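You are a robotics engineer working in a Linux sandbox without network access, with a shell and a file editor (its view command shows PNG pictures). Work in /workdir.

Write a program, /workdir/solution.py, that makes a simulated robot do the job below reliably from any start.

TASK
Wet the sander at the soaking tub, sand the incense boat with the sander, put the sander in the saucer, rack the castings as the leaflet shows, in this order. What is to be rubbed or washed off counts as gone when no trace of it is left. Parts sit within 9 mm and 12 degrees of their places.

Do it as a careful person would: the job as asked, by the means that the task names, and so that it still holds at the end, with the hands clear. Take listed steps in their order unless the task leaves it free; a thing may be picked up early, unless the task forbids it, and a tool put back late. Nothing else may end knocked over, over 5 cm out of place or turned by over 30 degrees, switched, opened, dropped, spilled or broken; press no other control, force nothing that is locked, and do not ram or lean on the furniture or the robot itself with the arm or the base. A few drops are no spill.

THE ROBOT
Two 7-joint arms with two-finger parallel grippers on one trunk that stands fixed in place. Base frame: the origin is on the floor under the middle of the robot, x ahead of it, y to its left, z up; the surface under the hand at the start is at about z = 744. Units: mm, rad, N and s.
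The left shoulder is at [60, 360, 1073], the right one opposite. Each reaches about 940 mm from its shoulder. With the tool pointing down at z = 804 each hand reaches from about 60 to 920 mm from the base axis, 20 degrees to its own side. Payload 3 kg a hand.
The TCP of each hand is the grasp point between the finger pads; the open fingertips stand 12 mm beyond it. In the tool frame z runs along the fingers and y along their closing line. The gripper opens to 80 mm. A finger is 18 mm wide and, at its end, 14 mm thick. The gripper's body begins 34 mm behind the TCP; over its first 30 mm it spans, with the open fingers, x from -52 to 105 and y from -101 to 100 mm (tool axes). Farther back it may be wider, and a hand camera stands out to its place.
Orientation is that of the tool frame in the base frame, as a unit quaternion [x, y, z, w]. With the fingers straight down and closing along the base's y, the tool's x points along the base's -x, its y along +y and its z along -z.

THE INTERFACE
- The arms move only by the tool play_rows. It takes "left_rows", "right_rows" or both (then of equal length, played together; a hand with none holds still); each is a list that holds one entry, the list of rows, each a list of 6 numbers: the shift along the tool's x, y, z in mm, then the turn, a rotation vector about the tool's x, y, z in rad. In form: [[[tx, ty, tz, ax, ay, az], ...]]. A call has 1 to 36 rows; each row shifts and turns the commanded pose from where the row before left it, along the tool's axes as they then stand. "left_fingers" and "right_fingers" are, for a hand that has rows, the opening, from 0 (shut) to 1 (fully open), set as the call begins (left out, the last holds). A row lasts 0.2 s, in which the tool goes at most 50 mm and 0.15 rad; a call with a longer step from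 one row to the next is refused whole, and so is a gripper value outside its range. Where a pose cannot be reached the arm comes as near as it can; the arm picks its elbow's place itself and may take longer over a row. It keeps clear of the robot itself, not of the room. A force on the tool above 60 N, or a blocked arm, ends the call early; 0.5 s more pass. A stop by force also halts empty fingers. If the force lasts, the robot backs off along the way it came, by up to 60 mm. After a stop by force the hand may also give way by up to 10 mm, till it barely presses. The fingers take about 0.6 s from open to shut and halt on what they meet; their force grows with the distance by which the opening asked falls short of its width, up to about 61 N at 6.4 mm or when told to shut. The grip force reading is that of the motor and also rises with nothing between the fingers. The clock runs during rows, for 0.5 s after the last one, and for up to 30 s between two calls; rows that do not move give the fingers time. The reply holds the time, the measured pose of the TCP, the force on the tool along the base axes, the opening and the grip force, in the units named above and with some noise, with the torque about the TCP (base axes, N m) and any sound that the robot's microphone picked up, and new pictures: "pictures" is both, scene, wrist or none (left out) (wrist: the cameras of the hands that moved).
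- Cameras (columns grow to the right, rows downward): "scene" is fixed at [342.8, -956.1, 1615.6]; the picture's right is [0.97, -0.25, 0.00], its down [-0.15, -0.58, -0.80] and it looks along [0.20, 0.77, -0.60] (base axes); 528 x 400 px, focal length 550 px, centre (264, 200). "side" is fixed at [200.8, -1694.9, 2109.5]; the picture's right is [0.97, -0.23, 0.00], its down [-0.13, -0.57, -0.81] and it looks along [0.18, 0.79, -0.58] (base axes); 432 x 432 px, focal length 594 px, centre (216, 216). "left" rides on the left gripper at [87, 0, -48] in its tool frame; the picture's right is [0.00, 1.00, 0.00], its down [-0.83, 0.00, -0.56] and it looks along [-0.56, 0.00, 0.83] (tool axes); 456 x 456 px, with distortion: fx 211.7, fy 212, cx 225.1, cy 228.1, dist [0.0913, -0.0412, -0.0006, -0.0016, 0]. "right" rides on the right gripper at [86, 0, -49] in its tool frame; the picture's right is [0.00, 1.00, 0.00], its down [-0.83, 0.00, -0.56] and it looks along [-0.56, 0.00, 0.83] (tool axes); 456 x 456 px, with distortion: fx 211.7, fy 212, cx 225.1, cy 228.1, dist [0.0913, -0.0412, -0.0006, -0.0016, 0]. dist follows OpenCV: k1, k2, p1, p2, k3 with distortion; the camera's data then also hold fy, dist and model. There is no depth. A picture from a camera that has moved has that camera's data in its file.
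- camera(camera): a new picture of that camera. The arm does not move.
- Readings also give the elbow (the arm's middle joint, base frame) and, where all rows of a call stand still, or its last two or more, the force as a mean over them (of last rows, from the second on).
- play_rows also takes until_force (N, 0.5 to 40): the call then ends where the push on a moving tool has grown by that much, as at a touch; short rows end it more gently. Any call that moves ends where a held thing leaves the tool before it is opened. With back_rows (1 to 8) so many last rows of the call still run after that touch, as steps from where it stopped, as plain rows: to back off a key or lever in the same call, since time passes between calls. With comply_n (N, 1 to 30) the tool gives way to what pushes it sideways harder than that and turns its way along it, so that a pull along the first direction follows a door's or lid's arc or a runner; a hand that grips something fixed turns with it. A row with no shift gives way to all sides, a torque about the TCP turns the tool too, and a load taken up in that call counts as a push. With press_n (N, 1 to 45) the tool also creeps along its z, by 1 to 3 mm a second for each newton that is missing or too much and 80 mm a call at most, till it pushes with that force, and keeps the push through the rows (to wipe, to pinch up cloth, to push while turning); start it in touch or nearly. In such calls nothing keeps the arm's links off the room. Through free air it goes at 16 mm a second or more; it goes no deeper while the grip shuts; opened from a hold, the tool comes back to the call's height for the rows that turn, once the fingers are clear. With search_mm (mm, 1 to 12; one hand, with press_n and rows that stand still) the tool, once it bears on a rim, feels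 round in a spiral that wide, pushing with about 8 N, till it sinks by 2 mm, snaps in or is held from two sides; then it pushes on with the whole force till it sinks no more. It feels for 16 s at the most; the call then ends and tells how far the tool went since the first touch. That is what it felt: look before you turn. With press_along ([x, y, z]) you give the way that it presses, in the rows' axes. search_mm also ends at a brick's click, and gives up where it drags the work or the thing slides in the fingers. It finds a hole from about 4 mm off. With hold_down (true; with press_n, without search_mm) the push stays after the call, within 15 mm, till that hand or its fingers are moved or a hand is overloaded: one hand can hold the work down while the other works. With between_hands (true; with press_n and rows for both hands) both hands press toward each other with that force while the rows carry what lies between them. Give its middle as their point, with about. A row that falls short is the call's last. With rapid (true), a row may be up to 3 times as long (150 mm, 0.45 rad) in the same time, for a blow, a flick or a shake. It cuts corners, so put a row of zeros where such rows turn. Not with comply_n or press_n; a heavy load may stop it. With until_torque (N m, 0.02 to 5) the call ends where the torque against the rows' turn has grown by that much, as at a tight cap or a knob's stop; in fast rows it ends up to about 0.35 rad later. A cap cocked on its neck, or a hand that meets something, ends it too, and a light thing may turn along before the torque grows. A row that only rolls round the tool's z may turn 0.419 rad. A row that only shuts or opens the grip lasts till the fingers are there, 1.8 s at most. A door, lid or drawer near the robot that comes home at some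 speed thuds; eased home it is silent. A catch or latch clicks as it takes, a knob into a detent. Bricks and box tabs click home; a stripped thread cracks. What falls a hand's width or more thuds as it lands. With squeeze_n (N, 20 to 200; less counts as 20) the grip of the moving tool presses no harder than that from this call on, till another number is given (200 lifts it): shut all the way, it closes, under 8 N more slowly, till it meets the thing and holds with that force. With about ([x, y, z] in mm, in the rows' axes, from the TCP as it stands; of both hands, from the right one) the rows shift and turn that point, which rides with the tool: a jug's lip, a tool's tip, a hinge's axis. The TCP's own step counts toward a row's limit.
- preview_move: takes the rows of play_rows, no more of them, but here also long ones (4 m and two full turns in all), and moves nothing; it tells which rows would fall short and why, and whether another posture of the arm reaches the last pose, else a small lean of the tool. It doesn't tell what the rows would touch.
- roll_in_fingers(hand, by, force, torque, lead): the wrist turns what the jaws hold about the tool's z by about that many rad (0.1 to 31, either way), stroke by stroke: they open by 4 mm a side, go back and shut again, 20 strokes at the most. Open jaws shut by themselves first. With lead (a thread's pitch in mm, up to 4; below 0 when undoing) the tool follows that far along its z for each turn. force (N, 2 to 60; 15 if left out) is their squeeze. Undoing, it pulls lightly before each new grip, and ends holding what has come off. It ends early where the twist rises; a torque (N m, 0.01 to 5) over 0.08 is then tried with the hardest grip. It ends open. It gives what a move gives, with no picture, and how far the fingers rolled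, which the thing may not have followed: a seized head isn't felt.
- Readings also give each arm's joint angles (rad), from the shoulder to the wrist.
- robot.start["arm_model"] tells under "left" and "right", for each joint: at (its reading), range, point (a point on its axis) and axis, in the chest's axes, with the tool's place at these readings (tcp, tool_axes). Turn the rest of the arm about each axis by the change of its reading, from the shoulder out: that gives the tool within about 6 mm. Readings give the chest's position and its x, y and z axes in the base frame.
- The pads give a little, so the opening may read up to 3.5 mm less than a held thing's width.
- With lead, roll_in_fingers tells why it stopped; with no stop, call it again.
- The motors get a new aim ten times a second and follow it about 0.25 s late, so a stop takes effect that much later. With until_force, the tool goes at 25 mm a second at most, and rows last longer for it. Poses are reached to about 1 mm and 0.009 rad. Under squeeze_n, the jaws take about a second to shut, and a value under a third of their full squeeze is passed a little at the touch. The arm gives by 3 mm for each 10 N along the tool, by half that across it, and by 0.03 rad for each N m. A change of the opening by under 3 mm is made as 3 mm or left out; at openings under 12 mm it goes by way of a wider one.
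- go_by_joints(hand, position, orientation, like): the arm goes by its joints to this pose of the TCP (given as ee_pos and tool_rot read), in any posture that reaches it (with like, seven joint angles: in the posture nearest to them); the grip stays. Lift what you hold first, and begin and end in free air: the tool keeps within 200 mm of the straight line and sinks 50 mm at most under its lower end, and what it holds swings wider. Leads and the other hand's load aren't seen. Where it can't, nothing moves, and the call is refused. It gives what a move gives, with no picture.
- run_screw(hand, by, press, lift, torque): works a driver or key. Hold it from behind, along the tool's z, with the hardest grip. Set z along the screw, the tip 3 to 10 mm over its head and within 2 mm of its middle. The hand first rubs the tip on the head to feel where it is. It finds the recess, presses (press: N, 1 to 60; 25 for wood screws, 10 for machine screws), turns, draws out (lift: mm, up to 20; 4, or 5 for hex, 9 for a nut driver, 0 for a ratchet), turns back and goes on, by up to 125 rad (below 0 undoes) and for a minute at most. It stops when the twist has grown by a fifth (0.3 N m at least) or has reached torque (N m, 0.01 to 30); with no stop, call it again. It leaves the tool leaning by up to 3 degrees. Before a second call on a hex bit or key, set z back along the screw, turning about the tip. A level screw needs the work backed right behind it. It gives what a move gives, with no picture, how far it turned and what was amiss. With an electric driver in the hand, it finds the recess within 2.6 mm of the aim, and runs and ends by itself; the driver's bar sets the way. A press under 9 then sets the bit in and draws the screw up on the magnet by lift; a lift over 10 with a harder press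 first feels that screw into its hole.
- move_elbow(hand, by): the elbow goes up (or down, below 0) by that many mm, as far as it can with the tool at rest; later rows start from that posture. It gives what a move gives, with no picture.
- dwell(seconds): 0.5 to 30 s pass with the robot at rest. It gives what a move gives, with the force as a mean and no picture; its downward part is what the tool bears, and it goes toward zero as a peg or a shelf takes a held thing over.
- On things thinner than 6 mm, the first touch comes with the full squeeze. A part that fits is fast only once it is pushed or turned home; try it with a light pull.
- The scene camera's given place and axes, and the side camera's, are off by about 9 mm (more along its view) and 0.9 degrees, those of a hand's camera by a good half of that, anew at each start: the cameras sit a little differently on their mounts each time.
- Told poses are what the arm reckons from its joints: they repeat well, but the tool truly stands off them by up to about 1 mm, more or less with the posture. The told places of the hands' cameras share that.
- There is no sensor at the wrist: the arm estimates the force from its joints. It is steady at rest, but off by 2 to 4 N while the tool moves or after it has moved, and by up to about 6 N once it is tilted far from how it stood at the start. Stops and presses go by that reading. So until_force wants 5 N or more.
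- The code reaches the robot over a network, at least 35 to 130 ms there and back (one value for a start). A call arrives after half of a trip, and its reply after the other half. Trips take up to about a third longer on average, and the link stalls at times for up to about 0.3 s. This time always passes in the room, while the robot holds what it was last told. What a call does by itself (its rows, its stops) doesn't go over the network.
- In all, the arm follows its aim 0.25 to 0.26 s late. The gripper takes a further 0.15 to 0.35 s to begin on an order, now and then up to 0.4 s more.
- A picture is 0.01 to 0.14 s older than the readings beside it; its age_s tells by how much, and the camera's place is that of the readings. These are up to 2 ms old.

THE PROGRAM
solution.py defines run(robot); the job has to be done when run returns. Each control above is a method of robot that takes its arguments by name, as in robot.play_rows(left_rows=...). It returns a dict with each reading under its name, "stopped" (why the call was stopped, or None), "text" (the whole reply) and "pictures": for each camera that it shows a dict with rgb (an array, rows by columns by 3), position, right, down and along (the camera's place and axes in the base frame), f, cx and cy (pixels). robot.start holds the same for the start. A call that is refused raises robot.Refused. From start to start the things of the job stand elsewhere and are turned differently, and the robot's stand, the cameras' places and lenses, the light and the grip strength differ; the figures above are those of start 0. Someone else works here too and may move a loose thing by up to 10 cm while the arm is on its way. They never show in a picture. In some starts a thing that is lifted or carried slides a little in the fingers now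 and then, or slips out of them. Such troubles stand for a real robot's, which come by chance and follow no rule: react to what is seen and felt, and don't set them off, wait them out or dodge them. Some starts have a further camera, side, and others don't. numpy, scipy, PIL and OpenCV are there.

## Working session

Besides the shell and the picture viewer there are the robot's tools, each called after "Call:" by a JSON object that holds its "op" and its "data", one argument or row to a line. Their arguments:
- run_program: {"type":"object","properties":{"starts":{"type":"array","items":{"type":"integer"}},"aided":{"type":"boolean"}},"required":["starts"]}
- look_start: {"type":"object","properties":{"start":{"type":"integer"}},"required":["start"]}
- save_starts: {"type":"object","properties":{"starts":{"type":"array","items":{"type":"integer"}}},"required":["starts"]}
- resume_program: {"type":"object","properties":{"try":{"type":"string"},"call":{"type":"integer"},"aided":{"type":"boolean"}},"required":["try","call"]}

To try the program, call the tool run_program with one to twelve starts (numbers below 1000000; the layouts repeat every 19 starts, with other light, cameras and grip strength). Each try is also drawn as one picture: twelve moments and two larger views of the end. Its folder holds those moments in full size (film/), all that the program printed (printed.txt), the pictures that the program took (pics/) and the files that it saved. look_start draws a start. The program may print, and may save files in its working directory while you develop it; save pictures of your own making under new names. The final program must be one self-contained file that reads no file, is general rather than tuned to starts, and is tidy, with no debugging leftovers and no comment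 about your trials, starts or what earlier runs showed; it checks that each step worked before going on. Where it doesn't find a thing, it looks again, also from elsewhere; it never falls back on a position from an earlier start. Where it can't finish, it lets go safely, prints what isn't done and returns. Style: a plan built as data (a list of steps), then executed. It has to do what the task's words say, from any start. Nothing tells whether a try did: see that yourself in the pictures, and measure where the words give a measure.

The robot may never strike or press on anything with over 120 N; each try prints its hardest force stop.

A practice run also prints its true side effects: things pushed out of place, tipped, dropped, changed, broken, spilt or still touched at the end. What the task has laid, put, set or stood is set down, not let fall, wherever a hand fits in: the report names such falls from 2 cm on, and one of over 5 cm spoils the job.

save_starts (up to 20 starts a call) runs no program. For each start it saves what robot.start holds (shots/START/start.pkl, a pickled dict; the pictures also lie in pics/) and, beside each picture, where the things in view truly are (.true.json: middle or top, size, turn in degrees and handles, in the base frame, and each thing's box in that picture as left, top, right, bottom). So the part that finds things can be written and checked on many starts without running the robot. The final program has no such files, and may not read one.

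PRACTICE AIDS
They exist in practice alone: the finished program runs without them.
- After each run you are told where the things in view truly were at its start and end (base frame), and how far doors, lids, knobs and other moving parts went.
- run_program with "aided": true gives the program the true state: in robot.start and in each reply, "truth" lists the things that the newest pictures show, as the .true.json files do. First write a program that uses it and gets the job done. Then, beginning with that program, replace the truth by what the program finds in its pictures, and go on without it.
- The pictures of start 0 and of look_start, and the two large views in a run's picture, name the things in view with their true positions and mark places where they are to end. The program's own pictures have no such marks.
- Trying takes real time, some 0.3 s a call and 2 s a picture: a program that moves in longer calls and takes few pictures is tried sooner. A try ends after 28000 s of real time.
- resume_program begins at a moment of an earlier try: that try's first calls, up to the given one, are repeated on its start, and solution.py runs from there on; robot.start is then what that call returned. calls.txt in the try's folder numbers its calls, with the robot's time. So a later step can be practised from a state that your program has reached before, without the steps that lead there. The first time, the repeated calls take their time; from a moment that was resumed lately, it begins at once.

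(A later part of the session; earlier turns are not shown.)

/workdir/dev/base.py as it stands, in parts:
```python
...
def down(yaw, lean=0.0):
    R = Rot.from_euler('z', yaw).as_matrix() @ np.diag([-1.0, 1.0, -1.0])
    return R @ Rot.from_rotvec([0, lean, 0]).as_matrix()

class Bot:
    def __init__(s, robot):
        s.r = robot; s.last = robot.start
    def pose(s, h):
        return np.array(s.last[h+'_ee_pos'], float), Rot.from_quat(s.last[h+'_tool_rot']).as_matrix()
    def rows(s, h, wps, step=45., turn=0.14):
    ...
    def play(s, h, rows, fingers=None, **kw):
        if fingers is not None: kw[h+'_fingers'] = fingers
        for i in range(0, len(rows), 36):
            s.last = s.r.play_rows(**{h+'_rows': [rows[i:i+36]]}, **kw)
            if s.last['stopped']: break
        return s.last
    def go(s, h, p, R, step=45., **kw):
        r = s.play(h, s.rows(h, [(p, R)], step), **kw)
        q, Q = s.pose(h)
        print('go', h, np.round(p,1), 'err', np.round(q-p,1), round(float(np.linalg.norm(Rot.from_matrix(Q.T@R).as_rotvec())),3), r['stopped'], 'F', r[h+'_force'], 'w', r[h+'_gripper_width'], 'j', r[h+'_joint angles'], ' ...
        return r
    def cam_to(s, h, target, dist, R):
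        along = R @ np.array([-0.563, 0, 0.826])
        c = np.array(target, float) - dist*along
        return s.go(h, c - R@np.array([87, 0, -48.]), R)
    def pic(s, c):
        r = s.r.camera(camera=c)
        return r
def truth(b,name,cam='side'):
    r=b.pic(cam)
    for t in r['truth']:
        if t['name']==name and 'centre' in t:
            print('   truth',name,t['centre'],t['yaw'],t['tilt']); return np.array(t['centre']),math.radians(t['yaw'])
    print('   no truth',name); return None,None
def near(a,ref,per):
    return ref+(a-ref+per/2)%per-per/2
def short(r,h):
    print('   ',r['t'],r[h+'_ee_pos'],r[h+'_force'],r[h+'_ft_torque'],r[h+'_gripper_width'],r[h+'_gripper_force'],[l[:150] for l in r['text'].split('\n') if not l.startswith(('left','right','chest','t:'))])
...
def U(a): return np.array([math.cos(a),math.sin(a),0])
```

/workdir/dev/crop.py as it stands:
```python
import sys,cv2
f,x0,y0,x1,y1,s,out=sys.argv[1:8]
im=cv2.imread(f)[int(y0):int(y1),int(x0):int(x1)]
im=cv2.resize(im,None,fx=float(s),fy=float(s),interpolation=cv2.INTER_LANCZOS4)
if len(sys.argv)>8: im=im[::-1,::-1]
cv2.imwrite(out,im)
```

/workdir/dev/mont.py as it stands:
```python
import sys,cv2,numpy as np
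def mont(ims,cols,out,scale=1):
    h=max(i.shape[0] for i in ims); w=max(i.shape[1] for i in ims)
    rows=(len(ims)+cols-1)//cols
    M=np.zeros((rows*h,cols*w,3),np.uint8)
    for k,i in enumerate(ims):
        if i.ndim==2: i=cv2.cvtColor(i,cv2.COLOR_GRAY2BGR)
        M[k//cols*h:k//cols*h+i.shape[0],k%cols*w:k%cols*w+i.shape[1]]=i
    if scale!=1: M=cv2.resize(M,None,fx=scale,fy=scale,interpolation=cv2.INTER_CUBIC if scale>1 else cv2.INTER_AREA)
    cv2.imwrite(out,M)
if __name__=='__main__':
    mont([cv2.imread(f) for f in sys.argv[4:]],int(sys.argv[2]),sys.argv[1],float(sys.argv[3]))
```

View /workdir/view/m1.png

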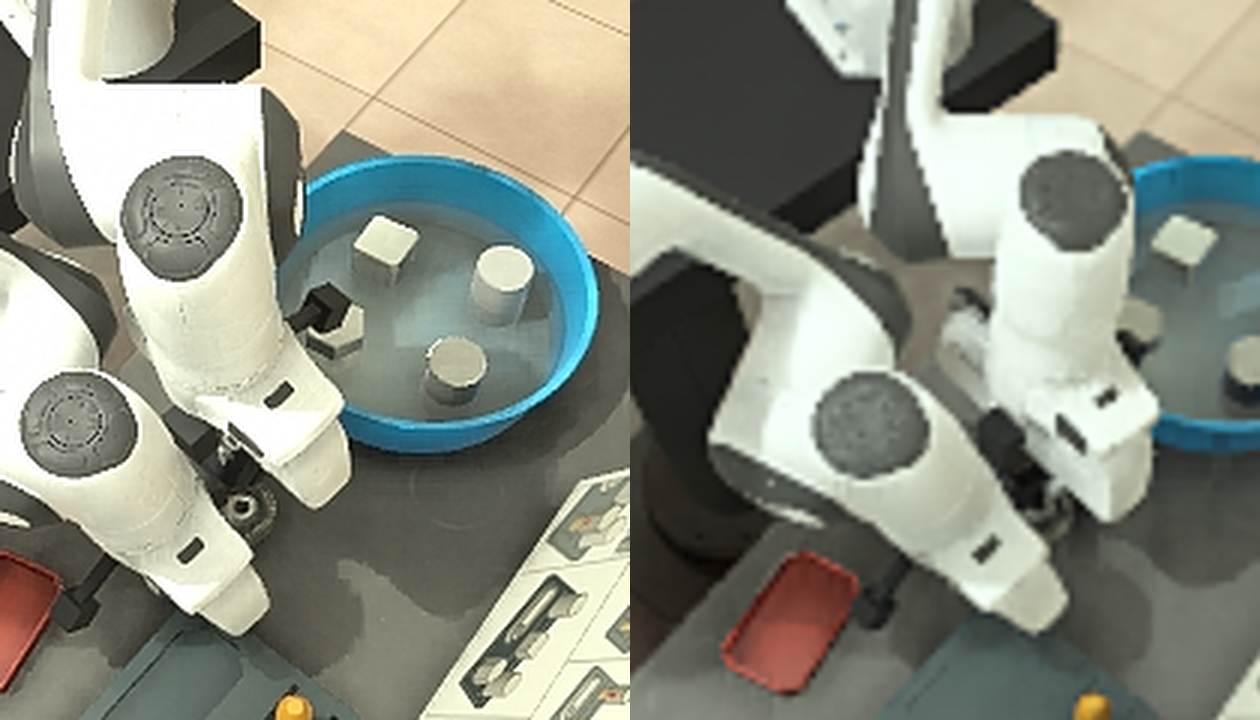

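View /workdir/view/m2.png

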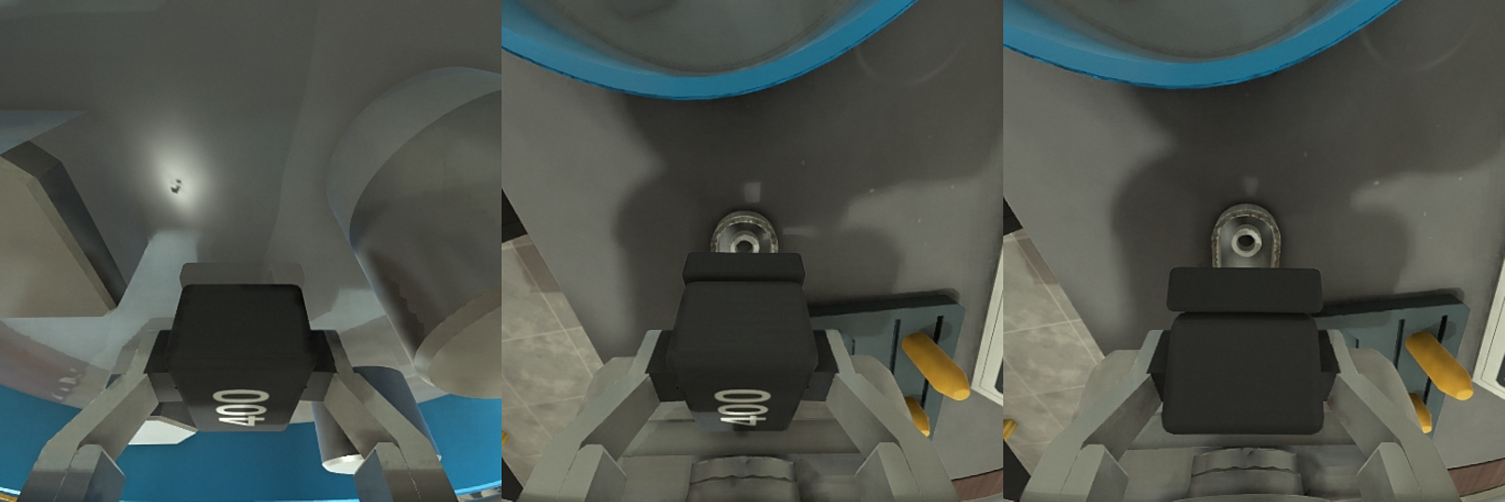

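```bash
cd /workdir; sed -i "s/^        print('go'.*/        if s.verbose or r['stopped'] or np.linalg.norm(q-p)>3: print('go', h, np.round(p,1), 'err', np.round(q-p,1), round(float(np.linalg.norm(Rot.from_matrix(Q.T@R).as_rotvec())),3), (r['stopped'] or '')[:70], 'F', r[h+'_force'], 't', r['t'])/; s/s.r = robot; /s.r = robot; s.verbose=False; /" dev/base.py
cat dev/base.py - > solution.py <<'E'
def run(robot):
    b = Bot(robot); h='right'; T=746
    pts=np.array([[9,20,12],[-9,20,12],[9,-20,12],[-9,-20,12]]+[[x,y,z] for x in (-25,25) for y in (-102,102) for z in (-34,-95)]+[[x,y,z] for x,z in ((105,-36),(118,-55)) for y in (-21,21)],float)
    for ry,rx in ((0,0),(-25,0),(-35,0),(-50,0),(-65,0),(-35,25),(-35,-25),(30,0),(60,0),(70,0),(0,25),(0,40),(0,60),(0,-30),(0,-45),(0,-60)):
        yaw=0 if ry<=0 else math.pi*0.9
        if ry==0 and rx: yaw=math.pi/2*(1 if rx>0 else -1)
        R=down(yaw,math.radians(ry))@Rot.from_euler('x',rx,degrees=True).as_matrix()
        if (R@[0,0,1])[0]<-0.1:
            R=Rot.from_euler('z',math.pi).as_matrix()@R; yaw=-yaw
        low=(pts@R.T)[:,2].min()
        p=np.array([610,-300,T-low])
        b.go(h,p+[0,0,130],down(b_yaw(b,h)/2+yaw/2),fingers=0.1)
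        b.go(h,p+[0,0,130],R)
        b.go(h,p+[0,0,25],R,step=25)
        r=b.play(h,b.rows(h,[(p-[0,0,30],R)],step=2),until_force=5)
        r=robot.dwell(seconds=0.5); b.last=r
        q,Q=b.pose(h)
        print(ry,rx,'down in tool',np.round(Q.T@[0,0,-1],3),'support',round(q[2]-T,1),'model',round(-low,1),r[h+'_force'],r[h+'_ft_torque'])
        b.go(h,p+[0,0,130],R)
def b_yaw(b,h):
    R=b.pose(h)[1]; y=R[:,1]; a=math.atan2(-y[0],y[1]); return near(a,0.8,2*math.pi)
E
```

```text
(no output)
```

Call:
{"op": "run_program", "data": {
  "starts": [2],
  "aided": true
}}

```text
start 2: the program ran to its end; ended at 205 s after 98 calls; force stops 0; side effects: none; picture: runs/006_start2/film.png
truly, at the start (base frame, mm): sander middle [552.0, 19.0, 766.0], turned 152.0 degrees; soaking tub middle [626.0, 256.0, 787.0], turned 100.0 degrees; incense boat middle [762.0, 40.0, 756.0], turned -122.0 degrees; saucer top [561.0, -114.0, 749.0], turned -97.0 degrees; peg drainer middle [760.0, -237.0, 782.0], turned -88.0 degrees; taper pot middle [695.0, 215.0, 784.0], turned 100.0 degrees; taper pot middle [666.0, 325.0, 784.0], turned 100.0 degrees; cube pot middle [557.0, 297.0, 772.0], turned 100.0 degrees; six-sided pot middle [585.0, 187.0, 777.0], turned 100.0 degrees; saucer middle [561.0, -114.0, 754.0], turned 83.0 degrees; liner flask middle [776.0, -487.0, 800.0], turned -80.0 degrees; soap pump middle [871.0, -512.0, 808.0], turned -80.0 degrees; soap holder middle [682.0, -564.0, 758.0], turned -80.0 degrees
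truly, at the end (base frame, mm): sander middle [552.0, 19.0, 766.0], turned 152.0 degrees; soaking tub middle [626.0, 256.0, 787.0], turned 100.0 degrees; incense boat middle [762.0, 40.0, 756.0], turned -122.0 degrees; saucer top [561.0, -114.0, 749.0], turned -97.0 degrees; peg drainer middle [764.0, -174.0, 782.0], turned -88.0 degrees; taper pot middle [695.0, 215.0, 784.0], turned 100.0 degrees; taper pot middle [666.0, 325.0, 784.0], turned 100.0 degrees; cube pot middle [557.0, 297.0, 772.0], turned 100.0 degrees; six-sided pot middle [585.0, 187.0, 777.0], turned 100.0 degrees; saucer middle [561.0, -114.0, 754.0], turned 83.0 degrees; liner flask middle [776.0, -487.0, 800.0], turned -80.0 degrees; soap holder middle [682.0, -564.0, 758.0], turned -80.0 degrees; soap pump middle [871.0, -512.0, 808.0], turned -80.0 degrees; dispenser sleeve middle [790.0, -571.0, 788.0], turned -80.0 degrees; pump stand middle [881.0, -510.0, 785.0], turned -80.0 degrees
0 0 down in tool [-0.004 -0.     1.   ] support 11.8 model 12.0 [0.2, -0.5, 1.0] [0.08, 0.02, 0.15]
-25 0 down in tool [0.424 0.    0.906] support 14.6 model 14.7 [-1.5, -1.2, 3.1] [-0.06, 0.08, 0.06]
-35 0 down in tool [0.574 0.001 0.819] support 14.8 model 30.7 [-0.4, -0.9, 0.2] [-0.06, -0.01, -0.15]
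-50 0 down in tool [ 0.767 -0.001  0.642] support 27.3 model 57.3 [-0.5, -1.0, 4.1] [-0.14, 0.35, -0.21]
go right [ 610.  -300.   854.7] err [-0.2  1.1 42.9] 0.01  F [0.2, -1.4, 1.3] t 55.6
-65 0 down in tool [0.892 0.008 0.453] support 132.1 model 83.7 [-1.6, -2.3, 2.6] [-0.08, 0.06, -0.24]
-35 25 down in tool [0.572 0.348 0.743] support 20.2 model 40.8 [-1.4, -0.4, 1.4] [-0.03, 0.03, -0.1]
-35 -25 down in tool [ 0.575 -0.341  0.744] support 20.0 model 40.8 [-2.0, -0.6, 1.2] [-0.18, -0.1, -0.26]
30 0 down in tool [-0.497  0.001  0.868] support 14.5 model 14.9 [-0.3, -0.4, 2.3] [-0.01, 0.13, -0.07]
60 0 down in tool [-0.866 -0.001  0.499] support 21.9 model 13.8 [-1.4, -1.3, 1.8] [-0.06, 0.05, -0.25]
70 0 down in tool [-0.939 -0.     0.344] support 33.2 model 12.6 [-1.0, -1.4, 3.0] [-0.06, 0.17, -0.41]
0 25 down in tool [-0.002  0.419  0.908] support 18.5 model 19.3 [-1.3, -0.2, 0.0] [-0.07, -0.15, -0.15]
go right [ 610.  -300.   810.5] err [ 1.4  0.1 19.1] 0.009  F [-0.2, -1.8, 0.3] t 143.5
0 40 down in tool [-0.013  0.606  0.796] support 38.8 model 39.5 [-2.0, -0.9, 0.5] [-0.09, -0.15, -0.22]
0 60 down in tool [0.001 0.858 0.514] support 92.9 model 71.3 [-0.2, -2.6, 2.6] [-0.17, 0.1, -0.21]
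0 -30 down in tool [ 0.005 -0.499  0.867] support 19.5 model 21.6 [-0.1, -2.2, 3.9] [0.09, 0.22, 0.02]
0 -45 down in tool [-0.004 -0.702  0.712] support 37.8 model 48.1 [-3.6, -0.4, 1.2] [-0.05, 0.15, -0.25]
0 -60 down in tool [ 0.003 -0.859  0.512] support 91.8 model 71.3 [-0.5, -1.6, 0.8] [-0.17, -0.1, -0.32]
```

```bash
cd /workdir; python3 - <<'E'
import pickle,numpy as np
from scipy.spatial.transform import Rotation as Rot
np.set_printoptions(precision=2,suppress=True)
for s in range(20):
    st=pickle.load(open(f'shots/{s}/start.pkl','rb'))
    out=[]
    for h in ('left','right'):
        c=st['pictures'][h]; R=Rot.from_quat(st[h+'_tool_rot']).as_matrix(); p=np.array(st[h+'_ee_pos'])
        out+= [np.round(R.T@(c['position']-p))]
    print(s,*out,R.T@c['along'],R.T@c['right'],c['f'],c['rgb'].shape[:2],c.get('dist')[:2],c.get('model'),st['chest position'], st['right_tool_rot'][:2])
E
```

```text
0 [ 88.   1. -49.] [ 84.  -1. -47.] [-0.56  0.    0.83] [-0.  1. -0.] 211.7 (456, 456) [ 0.09 -0.04] radial [-0.2, -0.1, 1073.0] [-0.001, 1.0]
1 [ 86.   1. -50.] [ 84.  -0. -47.] [-0.56  0.    0.83] [-0.  1. -0.] 211.7 (456, 456) [ 0.09 -0.04] radial [-0.0, 0.0, 1073.0] [0.0, 1.0]
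2 [ 86.   1. -49.] [ 85.  -0. -47.] [-0.56  0.    0.83] [0. 1. 0.] 211.7 (456, 456) [ 0.09 -0.04] radial [0.0, -0.1, 1073.0] [0.0, 1.0]
3 [ 86.   1. -50.] [ 84.  -0. -48.] [-0.56 -0.    0.83] [-0.  1.  0.] 211.7 (456, 456) [ 0.09 -0.04] radial [-0.0, 0.2, 1072.8] [0.0, 1.0]
4 [ 86.   1. -50.] [ 84.  -0. -47.] [-0.56 -0.    0.83] [-0.  1.  0.] 211.7 (456, 456) [ 0.09 -0.04] radial [-0.2, -0.0, 1073.0] [0.0, 1.0]
5 [ 86.   1. -50.] [ 85.  -1. -47.] [-0.56 -0.    0.83] [0. 1. 0.] 211.7 (456, 456) [ 0.09 -0.04] radial [-0.2, 0.1, 1073.0] [0.0, 1.0]
6 [ 86.   1. -50.] [ 84.  -0. -48.] [-0.56  0.    0.83] [ 0.  1. -0.] 211.7 (456, 456) [ 0.09 -0.04] radial [0.0, 0.2, 1073.1] [0.0, 1.0]
7 [ 86.   1. -49.] [ 85.  -0. -47.] [-0.56  0.    0.83] [0. 1. 0.] 211.7 (456, 456) [ 0.09 -0.04] radial [-0.2, -0.1, 1072.9] [0.0, 1.0]
8 [ 86.   1. -49.] [ 84.  -1. -47.] [-0.56 -0.    0.83] [-0.  1.  0.] 211.7 (456, 456) [ 0.09 -0.04] radial [0.0, -0.0, 1073.0] [0.0, 1.0]
9 [ 86.   1. -49.] [ 85.  -0. -48.] [-0.56  0.    0.83] [ 0.  1. -0.] 211.7 (456, 456) [ 0.09 -0.04] radial [0.2, -0.1, 1073.0] [0.0, 1.0]
10 [ 86.   2. -50.] [ 85.  -1. -47.] [-0.56  0.    0.83] [-0.  1. -0.] 211.7 (456, 456) [ 0.09 -0.04] radial [-0.1, -0.1, 1072.9] [0.0, 1.0]
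11 [ 86.   1. -50.] [ 84.  -0. -47.] [-0.56  0.    0.83] [ 0.  1. -0.] 211.7 (456, 456) [ 0.09 -0.04] radial [0.2, 0.0, 1073.0] [0.0, 1.0]
12 [ 86.   1. -49.] [ 82.  -0. -44.] [-0.56  0.    0.83] [-0.  1. -0.] 211.7 (456, 456) [ 0.09 -0.04] radial [-0.1, -0.2, 1073.0] [0.0, 1.0]
13 [ 86.   1. -49.] [ 84.  -0. -47.] [-0.56  0.    0.83] [-0.  1. -0.] 211.7 (456, 456) [ 0.09 -0.04] radial [-0.1, 0.1, 1072.9] [0.0, 1.0]
14 [ 86.   1. -50.] [ 86.  -0. -47.] [-0.56 -0.    0.83] [-0.  1.  0.] 211.7 (456, 456) [ 0.09 -0.04] radial [0.2, 0.2, 1073.0] [0.0, 1.0]
15 [ 86.   1. -50.] [ 85.  -0. -47.] [-0.56  0.    0.83] [-0.  1. -0.] 211.7 (456, 456) [ 0.09 -0.04] radial [0.2, 0.1, 1073.0] [0.0, 1.0]
16 [ 86.   1. -50.] [ 85.  -0. -47.] [-0.56 -0.    0.83] [0. 1. 0.] 211.7 (456, 456) [ 0.09 -0.04] radial [0.1, -0.2, 1072.9] [0.0, 1.0]
17 [ 86.   1. -50.] [ 85.  -1. -48.] [-0.56 -0.    0.83] [0. 1. 0.] 211.7 (456, 456) [ 0.09 -0.04] radial [0.0, 0.1, 1073.0] [0.0, 1.0]
18 [ 86.   1. -50.] [ 85.  -0. -47.] [-0.56 -0.    0.83] [-0.  1. -0.] 211.7 (456, 456) [ 0.09 -0.04] radial [-0.0, 0.1, 1072.9] [0.0, 1.0]
19 [ 86.   1. -49.] [ 85.  -1. -47.] [-0.56 -0.    0.83] [-0.  1. -0.] 211.7 (456, 456) [ 0.09 -0.04] radial [0.0, -0.1, 1073.0] [-0.002, 1.0]
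```

```bash
cd /workdir; cat dev/base.py - > solution.py <<'E'
import pickle
def run(robot):
    b = Bot(robot); h='right'; T=746
    b.go('right',[560,-60,1000],down(0))
    R=down(-math.pi/2,-0.97)
    b.cam_to('left',[560,-60,1100],330,R)
    out=[]
    for yaw in (0,math.pi/2,math.pi):
        b.go('right',[560,-60,1000],down(yaw)); out.append((b.pic('left')['pictures']['left'],b.pose('right'),b.pose('left')))
    pickle.dump(out,open('hand.pkl','wb'))
    b.go('left',[450,400,1100],down(0))
    pts=np.array([[9,20,12],[-9,20,12],[9,-20,12],[-9,-20,12]]+[[x,y,z] for x in (-52,52) for y in (-102,102) for z in (-40,-95)],float)
    for ry,rx in ((50,0),(55,0),(65,0),(75,0),(80,0),(65,10),(65,20),(65,-10),(65,-20),(45,30),(45,-30),(-45,0),(-50,0),(-55,0),(-50,15),(-50,-15),(-45,30)):
        yaw=0 if ry<=0 else math.pi
        R=down(yaw)@Rot.from_euler('x',rx,degrees=True).as_matrix()@Rot.from_euler('y',ry,degrees=True).as_matrix()
        low=(pts@R.T)[:,2].min()
        p=np.array([610,-320,T-low])
        b.go(h,p+[0,0,130],down(b_yaw(b,h)/2+yaw/2),fingers=0.1)
        b.go(h,p+[0,0,130],R)
        b.go(h,p+[0,0,15],R,step=25)
        r=b.play(h,b.rows(h,[(p-[0,0,50],R)],step=2),until_force=5); st=r['stopped']
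        r=robot.dwell(seconds=0.5); b.last=r
        q,Q=b.pose(h)
        print(ry,rx,'down in tool',np.round(Q.T@[0,0,-1],3),'support',round(q[2]-T,1),r[h+'_force'],(st or '')[30:60])
        b.go(h,p+[0,0,130],R)
def b_yaw(b,h):
    R=b.pose(h)[1]; y=R[:,1]; a=math.atan2(-y[0],y[1]); return near(a,0.8,2*math.pi)
E
```

```text
(no output)
```

Call:
{"op": "run_program", "data": {
  "starts": [2],
  "aided": true
}}

```text
start 2: the program ran to its end; ended at 261 s after 123 calls; force stops 0; side effects: none; picture: runs/007_start2/film.png
truly, at the start (base frame, mm): sander middle [552.0, 19.0, 766.0], turned 152.0 degrees; soaking tub middle [626.0, 256.0, 787.0], turned 100.0 degrees; incense boat middle [762.0, 40.0, 756.0], turned -122.0 degrees; saucer top [561.0, -114.0, 749.0], turned -97.0 degrees; peg drainer middle [760.0, -237.0, 782.0], turned -88.0 degrees; taper pot middle [695.0, 215.0, 784.0], turned 100.0 degrees; taper pot middle [666.0, 325.0, 784.0], turned 100.0 degrees; cube pot middle [557.0, 297.0, 772.0], turned 100.0 degrees; six-sided pot middle [585.0, 187.0, 777.0], turned 100.0 degrees; saucer middle [561.0, -114.0, 754.0], turned 83.0 degrees; liner flask middle [776.0, -487.0, 800.0], turned -80.0 degrees; soap pump middle [871.0, -512.0, 808.0], turned -80.0 degrees; soap holder middle [682.0, -564.0, 758.0], turned -80.0 degrees
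truly, at the end (base frame, mm): sander middle [552.0, 19.0, 766.0], turned 152.0 degrees; soaking tub middle [626.0, 256.0, 787.0], turned 100.0 degrees; incense boat middle [762.0, 40.0, 756.0], turned -122.0 degrees; saucer top [561.0, -114.0, 749.0], turned -97.0 degrees; peg drainer middle [760.0, -237.0, 782.0], turned -88.0 degrees; taper pot middle [695.0, 215.0, 784.0], turned 100.0 degrees; taper pot middle [666.0, 325.0, 784.0], turned 100.0 degrees; cube pot middle [557.0, 297.0, 772.0], turned 100.0 degrees; six-sided pot middle [585.0, 187.0, 777.0], turned 100.0 degrees; liner flask middle [776.0, -487.0, 800.0], turned -80.0 degrees; saucer middle [561.0, -114.0, 754.0], turned 83.0 degrees; soap holder middle [682.0, -564.0, 758.0], turned -80.0 degrees; soap pump middle [871.0, -512.0, 808.0], turned -80.0 degrees; dispenser sleeve middle [790.0, -571.0, 788.0], turned -80.0 degrees; pump stand middle [881.0, -510.0, 785.0], turned -80.0 degrees
 2.3] : the force on the tool change
go right [ 610.  -320.   780.7] err [-0.5  0.4 19. ] 0.006  F [-1.4, -1.3, 1.0] t 33.8
55 0 down in tool [-0.795 -0.014  0.607] support 14.4 [-0.8, -1.4, 0.3] : the force on the tool change
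go right [ 610.  -320.   791.2] err [  0.4  -1.5 109.6] 0.017  F [-0.1, 0.2, 2.8] t 50.7
65 0 down in tool [-0.892 -0.011  0.451] support 137.1 [-1.3, -1.7, 2.0] 
go right [ 610.  -320.   906.2] err [  1.5   0.3 -11.3] 0.027  F [-0.9, -0.6, 1.7] t 59.6
go right [ 610.  -320.   800.9] err [  0.5   0.5 115.2] 0.17  F [-1.7, -2.2, 0.9] t 65.3
75 0 down in tool [-0.91  -0.008  0.415] support 169.2 [-0.8, -1.2, 1.6] 
go right [ 610.  -320.   805.3] err [  0.4   0.  115.2] 0.246  F [-1.8, -3.8, 3.5] t 76.0
80 0 down in tool [-0.915 -0.011  0.404] support 165.2 [-1.5, -1.2, 1.2] 
go right [ 610.  -320.   920.3] err [ 2.9  0.9 -9.1] 0.244  F [-1.5, -1.3, 1.3] t 83.6
go right [ 610.  -320.   808.5] err [ 2.000e-01 -1.000e-01  1.117e+02] 0.006  F [-1.2, -2.0, 0.8] t 90.5
65 10 down in tool [-0.848  0.173  0.501] support 118.2 [-1.2, -1.7, 2.0]  the force on the tool changed
go right [ 610.  -320.   824.3] err [ 0.3 -0.7 93.9] 0.01  F [-1.3, -0.7, 1.0] t 115.5
65 20 down in tool [-0.832  0.34   0.438] support 142.4 [-1.3, -1.6, 2.7] 
go right [ 610.  -320.   808.5] err [ 1.1  3.3 35.3] 0.015  F [-1.7, -1.1, 1.5] t 130.7
65 -10 down in tool [-0.892 -0.181  0.414] support 30.3 [-0.9, -2.7, 3.0] : the force on the tool change
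65 -20 down in tool [-0.851 -0.34   0.401] support 31.2 [-1.4, -1.6, 1.9] : the force on the tool change
go right [ 610.  -320.   819.3] err [-0.3  0.5 69.7] 0.008  F [-0.6, -0.8, 0.7] t 163.7
45 30 down in tool [-0.606  0.506  0.613] support 134.7 [1.1, -1.0, 2.3] 
45 -30 down in tool [-0.611 -0.496  0.617] support 33.0 [-1.8, -1.4, 2.3] : the force on the tool change
-45 0 down in tool [0.707 0.004 0.707] support 14.8 [-0.9, -1.0, 1.2] : the force on the tool change
-50 0 down in tool [0.767 0.005 0.642] support 14.4 [0.8, -0.8, 2.4] : the force on the tool change
go right [ 610.  -320.   780.7] err [ 1.8  0.8 13.3] 0.006  F [1.3, -0.6, 1.8] t 214.9
-55 0 down in tool [0.802 0.011 0.597] support 28.0 [-1.9, -2.0, 1.4] 
-50 15 down in tool [0.735 0.262 0.626] support 18.8 [-1.1, -2.0, 2.8] : the force on the tool change
-50 -15 down in tool [ 0.74  -0.259  0.621] support 18.8 [-1.3, -1.6, 2.5] : the force on the tool change
-45 30 down in tool [0.613 0.494 0.617] support 32.4 [-0.9, -1.3, 2.7] : the force on the tool change
```

```bash
cd /workdir; d=$(ls -d runs/* | tail -1); python3 - $d <<'E'
import sys,pickle; sys.path.insert(0,'dev')
from mont import *
ims=[]
for c,(p,R),(pl,Rl) in pickle.load(open(sys.argv[1]+'/hand.pkl','rb')):
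    print(Rl.T@(c['position']-pl))
    C=np.array([c['right'],c['down'],c['along']]); K=np.array([[c['f'],0,c['cx']],[0,c['fy'],c['cy']],[0,0,1]])
    xs,zs=np.meshgrid(np.arange(-130,130,.5),np.arange(260,-30,-.5))
    P=p+np.stack([xs,0*xs,zs],-1).reshape(-1,3)
    uv=cv2.projectPoints((P-c['position'])@C.T,np.zeros(3),np.zeros(3),K,c['dist'])[0].reshape(*xs.shape,2).astype(np.float32)
    im=cv2.remap(c['rgb'][...,::-1],uv[...,0],uv[...,1],cv2.INTER_CUBIC)
    for x in (-100,-50,0,50,100): im[::4,260+2*x]=(0,0,255)
    for z in (0,50,100,150,200): im[520-2*z,::4]=(0,0,255)
    ims.append(im)
mont(ims,3,'view/m1.png')
E
```

```text
[ 86.12016991   1.03407044 -49.50946408]
[ 86.17646504   1.03401873 -49.59211307]
[ 86.12016991   1.03407044 -49.50946408]
```

View /workdir/view/m1.png

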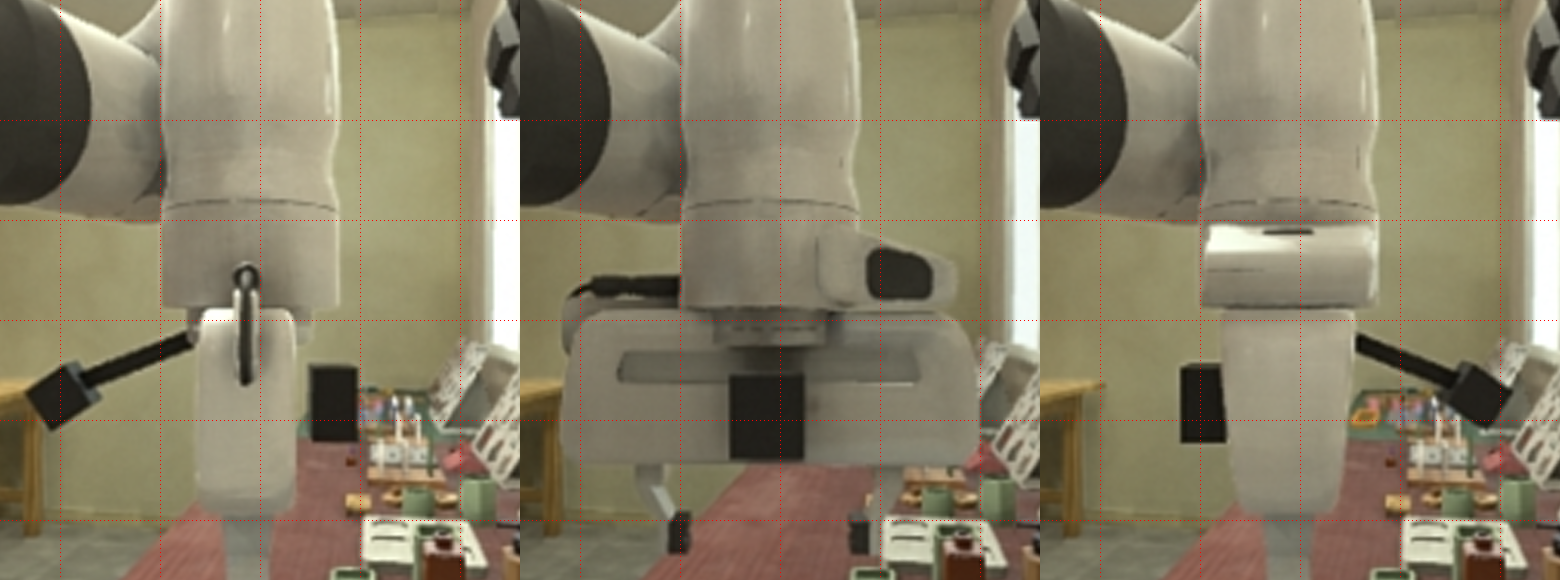

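```bash
cd /workdir; cat dev/base.py - > solution.py <<'E'
def run(robot):
    b = Bot(robot); h='left'; o='right'; SL=-math.radians(14); HL=-math.radians(24); H=math.pi/2; OFF=12
    c,y=truth(b,'sander','scene'); y=near(y,-1,math.pi)
    b.go(h,c+[0,0,160],down(y,SL))
    c,y=truth(b,'sander',h); y=near(y,-1,math.pi)
    b.go(h,c+[0,0,12]-OFF*U(y),down(y,SL),step=25)
    short(b.play(h,Z*2,fingers=0.0),h)
    b.go(h,c+[0,0,150],down(y,SL))
    t,ty=truth(b,'soaking tub'); ty=near(ty,-1.5,math.pi/2)
    t=t-OFF*U(ty)
    b.go(h,[t[0],t[1],914],down(ty,SL))
    b.go(h,[t[0],t[1],798],down(ty,SL),step=15); short(robot.dwell(seconds=2),h)
    b.go(h,[t[0],t[1],914],down(ty,SL),step=20)
    c,y=truth(b,'incense boat')
    b.go(o,c-62*U(y)+[0,0,140],down(y+H),fingers=0.4)
    c,y=truth(b,'incense boat',o)
    b.go(o,c-62*U(y)+[0,0,40],down(y+H),step=20)
    b.go(o,c-62*U(y)+[0,0,12],down(y+H),step=20)
    short(b.play(o,Z*2,fingers=0.0),o)
    b.go(o,c-62*U(y)+[0,0,22],down(y+H),step=20)
    w=np.array([590,-130,c[2]])
    b.go(o,w-62*U(H)+[0,0,22],down(2*H),step=20)
    short(b.go(o,w-62*U(H)+[0,0,10],down(2*H),step=20,until_force=6),o)
    short(b.play(o,Z*2,fingers=0.4),o)
    b.go(o,w-62*U(H)+[0,0,120],down(2*H),step=20)
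    b.go(o,w-28*U(H)+[0,0,120],down(H,HL),fingers=1.0)
    c,y=truth(b,'incense boat',o)
    b.go(o,c-30*U(y)+[0,0,40],down(y,HL),step=20)
    short(b.go(o,c-30*U(y)+[0,0,7],down(y,HL),step=20,until_force=6),o)
    short(b.play(o,Z*2,fingers=0.0,pictures='both'),o)
    c,y=truth(b,'incense boat',o)
    R=down(y-math.pi,SL); u=U(y); v=U(y+H)
    def look():
        b.go(h,c+100*u+[0,0,90],R)
        b.go(h,c+150*u+[0,0,150],R)
        b.go(h,c+150*u+60*v+[0,0,150],R)
    b.go(h,c+100*u+[0,0,160],R)
    for side,n in ((1,3),(-1,10)):
        b.go(h,c+65*u+side*12*v+[0,0,52],R,step=25,pictures='wrist')
        short(b.go(h,c+65*u+side*12*v+[0,0,38],R,step=2,until_force=5),h)
        p,_=b.pose(h)
        rows=b.rows(h,[(p-32*u,R),(p,R)]*n)
        short(b.play(h,rows,press_n=8,press_along=(R.T@[0,0,-1]).tolist()),h); short(b.last,o)
        b.go(h,p+[0,0,10],R,pictures='wrist')
    look()
    truth(b,'incense boat','scene')
    b.play(o,Z*2,fingers=1.0)
    b.go(o,c-30*U(y)+[0,0,60],down(y,HL),step=20)
    b.cam_to(o,c+30*u+[0,0,10],125,down(y,0.15)); b.pic(o)
    b.go(o,[450,-350,1000],down(0.5))
    b.cam_to(h,c+[0,0,10]-10*u,160,down(y-math.pi,0.0)); b.pic(h)
    b.cam_to(h,c+[0,0,10]-70*u,150,down(y-math.pi,0.0)); b.pic(h)
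E
```

```text
(no output)
```

Call:
{"op": "run_program", "data": {
  "starts": [1],
  "aided": true
}}

```text
start 1: the program ran to its end; ended at 69 s after 50 calls; force stops 0; side effects: wet block is still touched; picture: runs/008_start1/film.png
truly, at the start (base frame, mm): sander middle [493.0, -41.0, 764.0], turned 56.0 degrees; soaking tub middle [569.0, 205.0, 786.0], turned 92.0 degrees; incense boat middle [624.0, -93.0, 754.0], turned -26.0 degrees; saucer top [479.0, -272.0, 748.0], turned 89.0 degrees; peg drainer middle [668.0, -370.0, 780.0], turned 2.0 degrees; taper pot middle [632.0, 155.0, 782.0], turned 92.0 degrees; taper pot middle [619.0, 267.0, 782.0], turned 92.0 degrees; cube pot middle [507.0, 254.0, 770.0], turned 92.0 degrees; six-sided pot middle [520.0, 142.0, 775.0], turned 92.0 degrees; saucer middle [479.0, -272.0, 752.0], turned -91.0 degrees; liner flask middle [616.0, -552.0, 798.0], turned -88.0 degrees; soap pump middle [707.0, -590.0, 806.0], turned -88.0 degrees; pump stand middle [717.0, -589.0, 783.0], turned -88.0 degrees; dispenser sleeve middle [618.0, -637.0, 787.0], turned -88.0 degrees; soap holder middle [513.0, -615.0, 756.0], turned -88.0 degrees; drainer leaflet middle [862.0, -39.0, 877.0], turned -85.0 degrees
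truly, at the end (base frame, mm): sander middle [590.0, -211.0, 808.0], turned 91.0 degrees; soaking tub middle [569.0, 204.0, 786.0], turned 92.0 degrees; incense boat middle [589.0, -133.0, 754.0], turned 91.0 degrees; saucer top [479.0, -272.0, 748.0], turned 89.0 degrees; peg drainer middle [668.0, -370.0, 780.0], turned 2.0 degrees; taper pot middle [632.0, 155.0, 782.0], turned 92.0 degrees; taper pot middle [618.0, 267.0, 782.0], turned 92.0 degrees; cube pot middle [506.0, 253.0, 770.0], turned 91.0 degrees; six-sided pot middle [520.0, 141.0, 775.0], turned 92.0 degrees; saucer middle [479.0, -272.0, 752.0], turned -91.0 degrees; drainer leaflet middle [862.0, -39.0, 877.0], turned -85.0 degrees; liner flask middle [616.0, -552.0, 798.0], turned -88.0 degrees; soap holder middle [513.0, -615.0, 756.0], turned -88.0 degrees; soap pump middle [707.0, -590.0, 806.0], turned -88.0 degrees; dispenser sleeve middle [618.0, -637.0, 787.0], turned -88.0 degrees; pump stand middle [717.0, -589.0, 783.0], turned -88.0 degrees
[569.0, 204.0, 786.0] 92.0 0
    15.8 [568.9, 215.3, 798.8] [0.0, -1.0, 2.9] [0.1, -0.14, -0.04] 38.9 51.4 []
   truth incense boat [624.0, -93.0, 754.0] -26.0 0
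   truth incense boat [624.0, -93.0, 754.0] -26.0 0
    24.3 [568.2, -65.6, 766.2] [1.1, -0.7, 0.7] [0.16, 0.18, -0.05] 6.5 51.0 []
go right [ 590. -192.  764.] err [ 0.1 -0.9  2.4] 0.005 stopped in row 1 (right hand): the force on the tool changed by as muc F [0.7, -1.0, 1.5] t 30.1
    30.1 [590.1, -192.9, 766.4] [0.7, -1.0, 1.5] [0.17, 0.12, 0.01] 6.5 51.2 ["stopped in row 1 (right hand): the force on the tool changed by as much as was asked; the commanded pose now lies on the row's line, as far along as t"]
    31.5 [590.1, -193.0, 766.4] [0.6, -1.1, 1.9] [0.17, 0.13, 0.01] 32.4 0.0 []
   truth incense boat [589.0, -132.0, 754.0] 91.0 0
    39.6 [589.7, -162.4, 760.6] [0.6, -1.8, 2.2] [-0.03, 0.21, 0.1] 79.9 0.0 []
    41.7 [589.7, -162.4, 760.6] [0.6, -1.4, 3.0] [-0.1, 0.18, 0.11] 55.1 50.9 []
   truth incense boat [589.0, -131.0, 755.0] 91.0 0
go left [575.9 -66.2 807. ] err [1.6 0.1 5.4] 0.017  F [-2.4, 0.7, 11.0] t 45.3
go left [575.9 -66.2 793. ] err [ 1.6 -0.1 19.4] 0.017 stopped in row 2 (left hand): the force on the tool changed by as much F [-1.7, -0.6, 2.2] t 46.4
    46.4 [577.5, -66.3, 812.4] [-1.7, -0.6, 2.2] [0.07, -0.12, 0.02] 38.5 50.5 ["stopped in row 2 (left hand): the force on the tool changed by as much as was asked; the commanded pose now lies on the row's line, as far along as th"]
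    48.2 [577.9, -66.8, 812.6] [-0.2, 0.6, 5.8] [-0.01, -0.27, 0.08] 38.5 50.7 []
    48.2 [589.5, -163.8, 760.8] [1.0, -3.9, 0.6] [0.0, 0.21, 0.2] 55.1 50.9 []
go left [577.5 -66.3 822.4] err [-1.6  0.9 -4.3] 0.009  F [0.3, -0.3, -0.9] t 49.0
go left [599.9 -65.8 807. ] err [ 1.2 -1.2  5.5] 0.006  F [-3.1, 0.1, 8.6] t 50.0
go left [599.9 -65.8 793. ] err [ 1.6 -1.2 19.5] 0.002 stopped in row 3 (left hand): the force on the tool changed by as much F [0.0, -0.8, 0.4] t 51.1
    51.1 [601.5, -67.0, 812.5] [0.0, -0.8, 0.4] [0.09, -0.1, 0.13] 38.5 50.3 ["stopped in row 3 (left hand): the force on the tool changed by as much as was asked; the commanded pose now lies on the row's line, as far along as th"]
    55.7 [601.8, -66.8, 812.3] [0.9, 0.1, 6.3] [0.03, -0.09, -0.02] 38.5 50.8 []
    55.7 [589.6, -164.3, 760.8] [-1.2, -1.3, 2.2] [-0.07, 0.05, 0.12] 55.1 50.8 []
go left [601.5 -67.  822.5] err [-0.9  0.6 -3.8] 0.007  F [-0.7, -0.4, 0.0] t 56.5
   truth incense boat [589.0, -133.0, 755.0] 91.0 0
```

```bash
cd /workdir; d=$(ls -d runs/* | tail -1); ls $d/pics/*.png | grep -v /000 | xargs -n1 basename | xargs; python3 dev/mont.py view/m1.png 4 0.9 $(ls $d/pics/*.png | tail -8)
```

```text
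001_scene.png 003_left.png 008_side.png 015_side.png 017_right.png 030_right.png 033_right.png 033_scene.png 034_right.png 036_left.png 040_left.png 041_left.png 045_left.png 049_scene.png 053_right.png 057_left.png 059_left.png
```

View /workdir/view/m1.png

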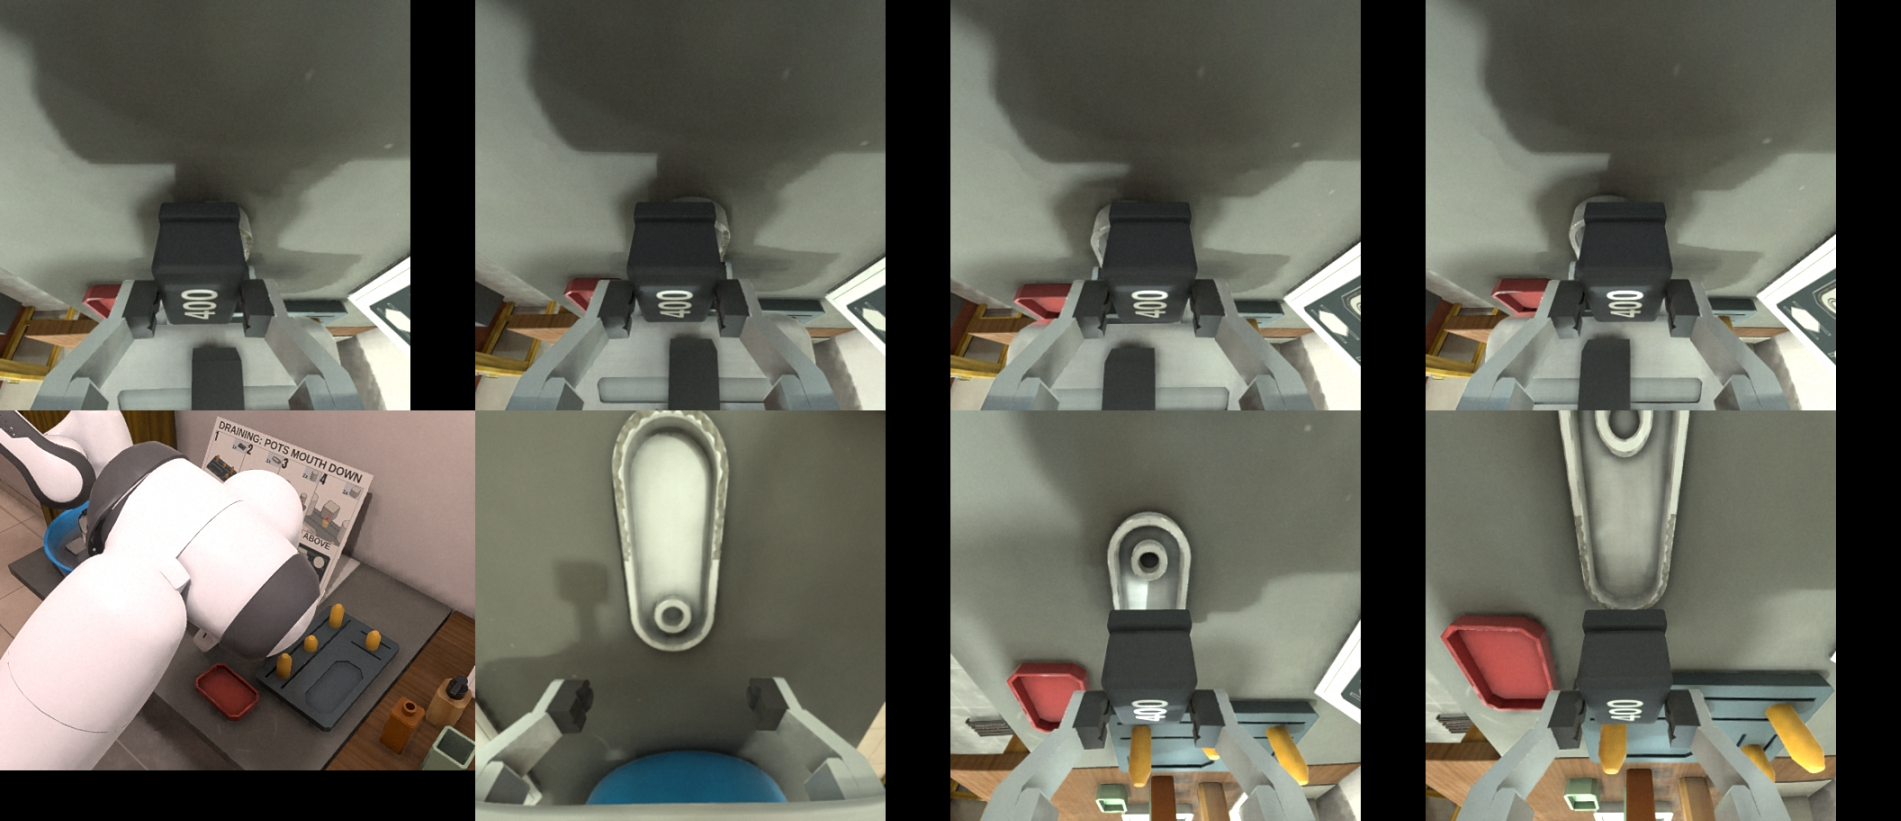

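```bash
cd /workdir; d=$(ls -d runs/* | tail -1); head -8 $d/printed.txt | cut -c1-250; python3 dev/crop.py $d/pics/053_right.png 130 0 300 280 3 view/a.png; python3 dev/crop.py $d/pics/059_left.png 130 0 310 280 3 view/b.png;python3 dev/crop.py $d/pics/057_left.png 165 100 275 240 5 view/c.png; python3 dev/mont.py view/m1.png 3 1 view/{a,b,c}.png
```

```text
   truth sander [493.0, -41.0, 764.0] 56.0 0
   truth sander [493.0, -41.0, 764.0] 56.0 0
go left [499.7 -31.1 776. ] err [ 3.9 -1.1 17.6] 0.096  F [-5.5, 2.2, 32.6] t 5.7
    7.8 [503.7, -32.1, 793.2] [-3.5, 0.6, 29.8] [2.77, -1.74, 0.29] 38.9 51.0 []
go left [493. -41. 914.] err [  4.3   9.2 -16.7] 0.1  F [-0.2, 0.3, -0.5] t 9.2
   truth soaking tub [569.0, 204.0, 786.0] 92.0 0
    15.8 [568.9, 215.3, 798.8] [0.0, -1.0, 2.9] [0.1, -0.14, -0.04] 38.9 51.4 []
   truth incense boat [624.0, -93.0, 754.0] -26.0 0
```

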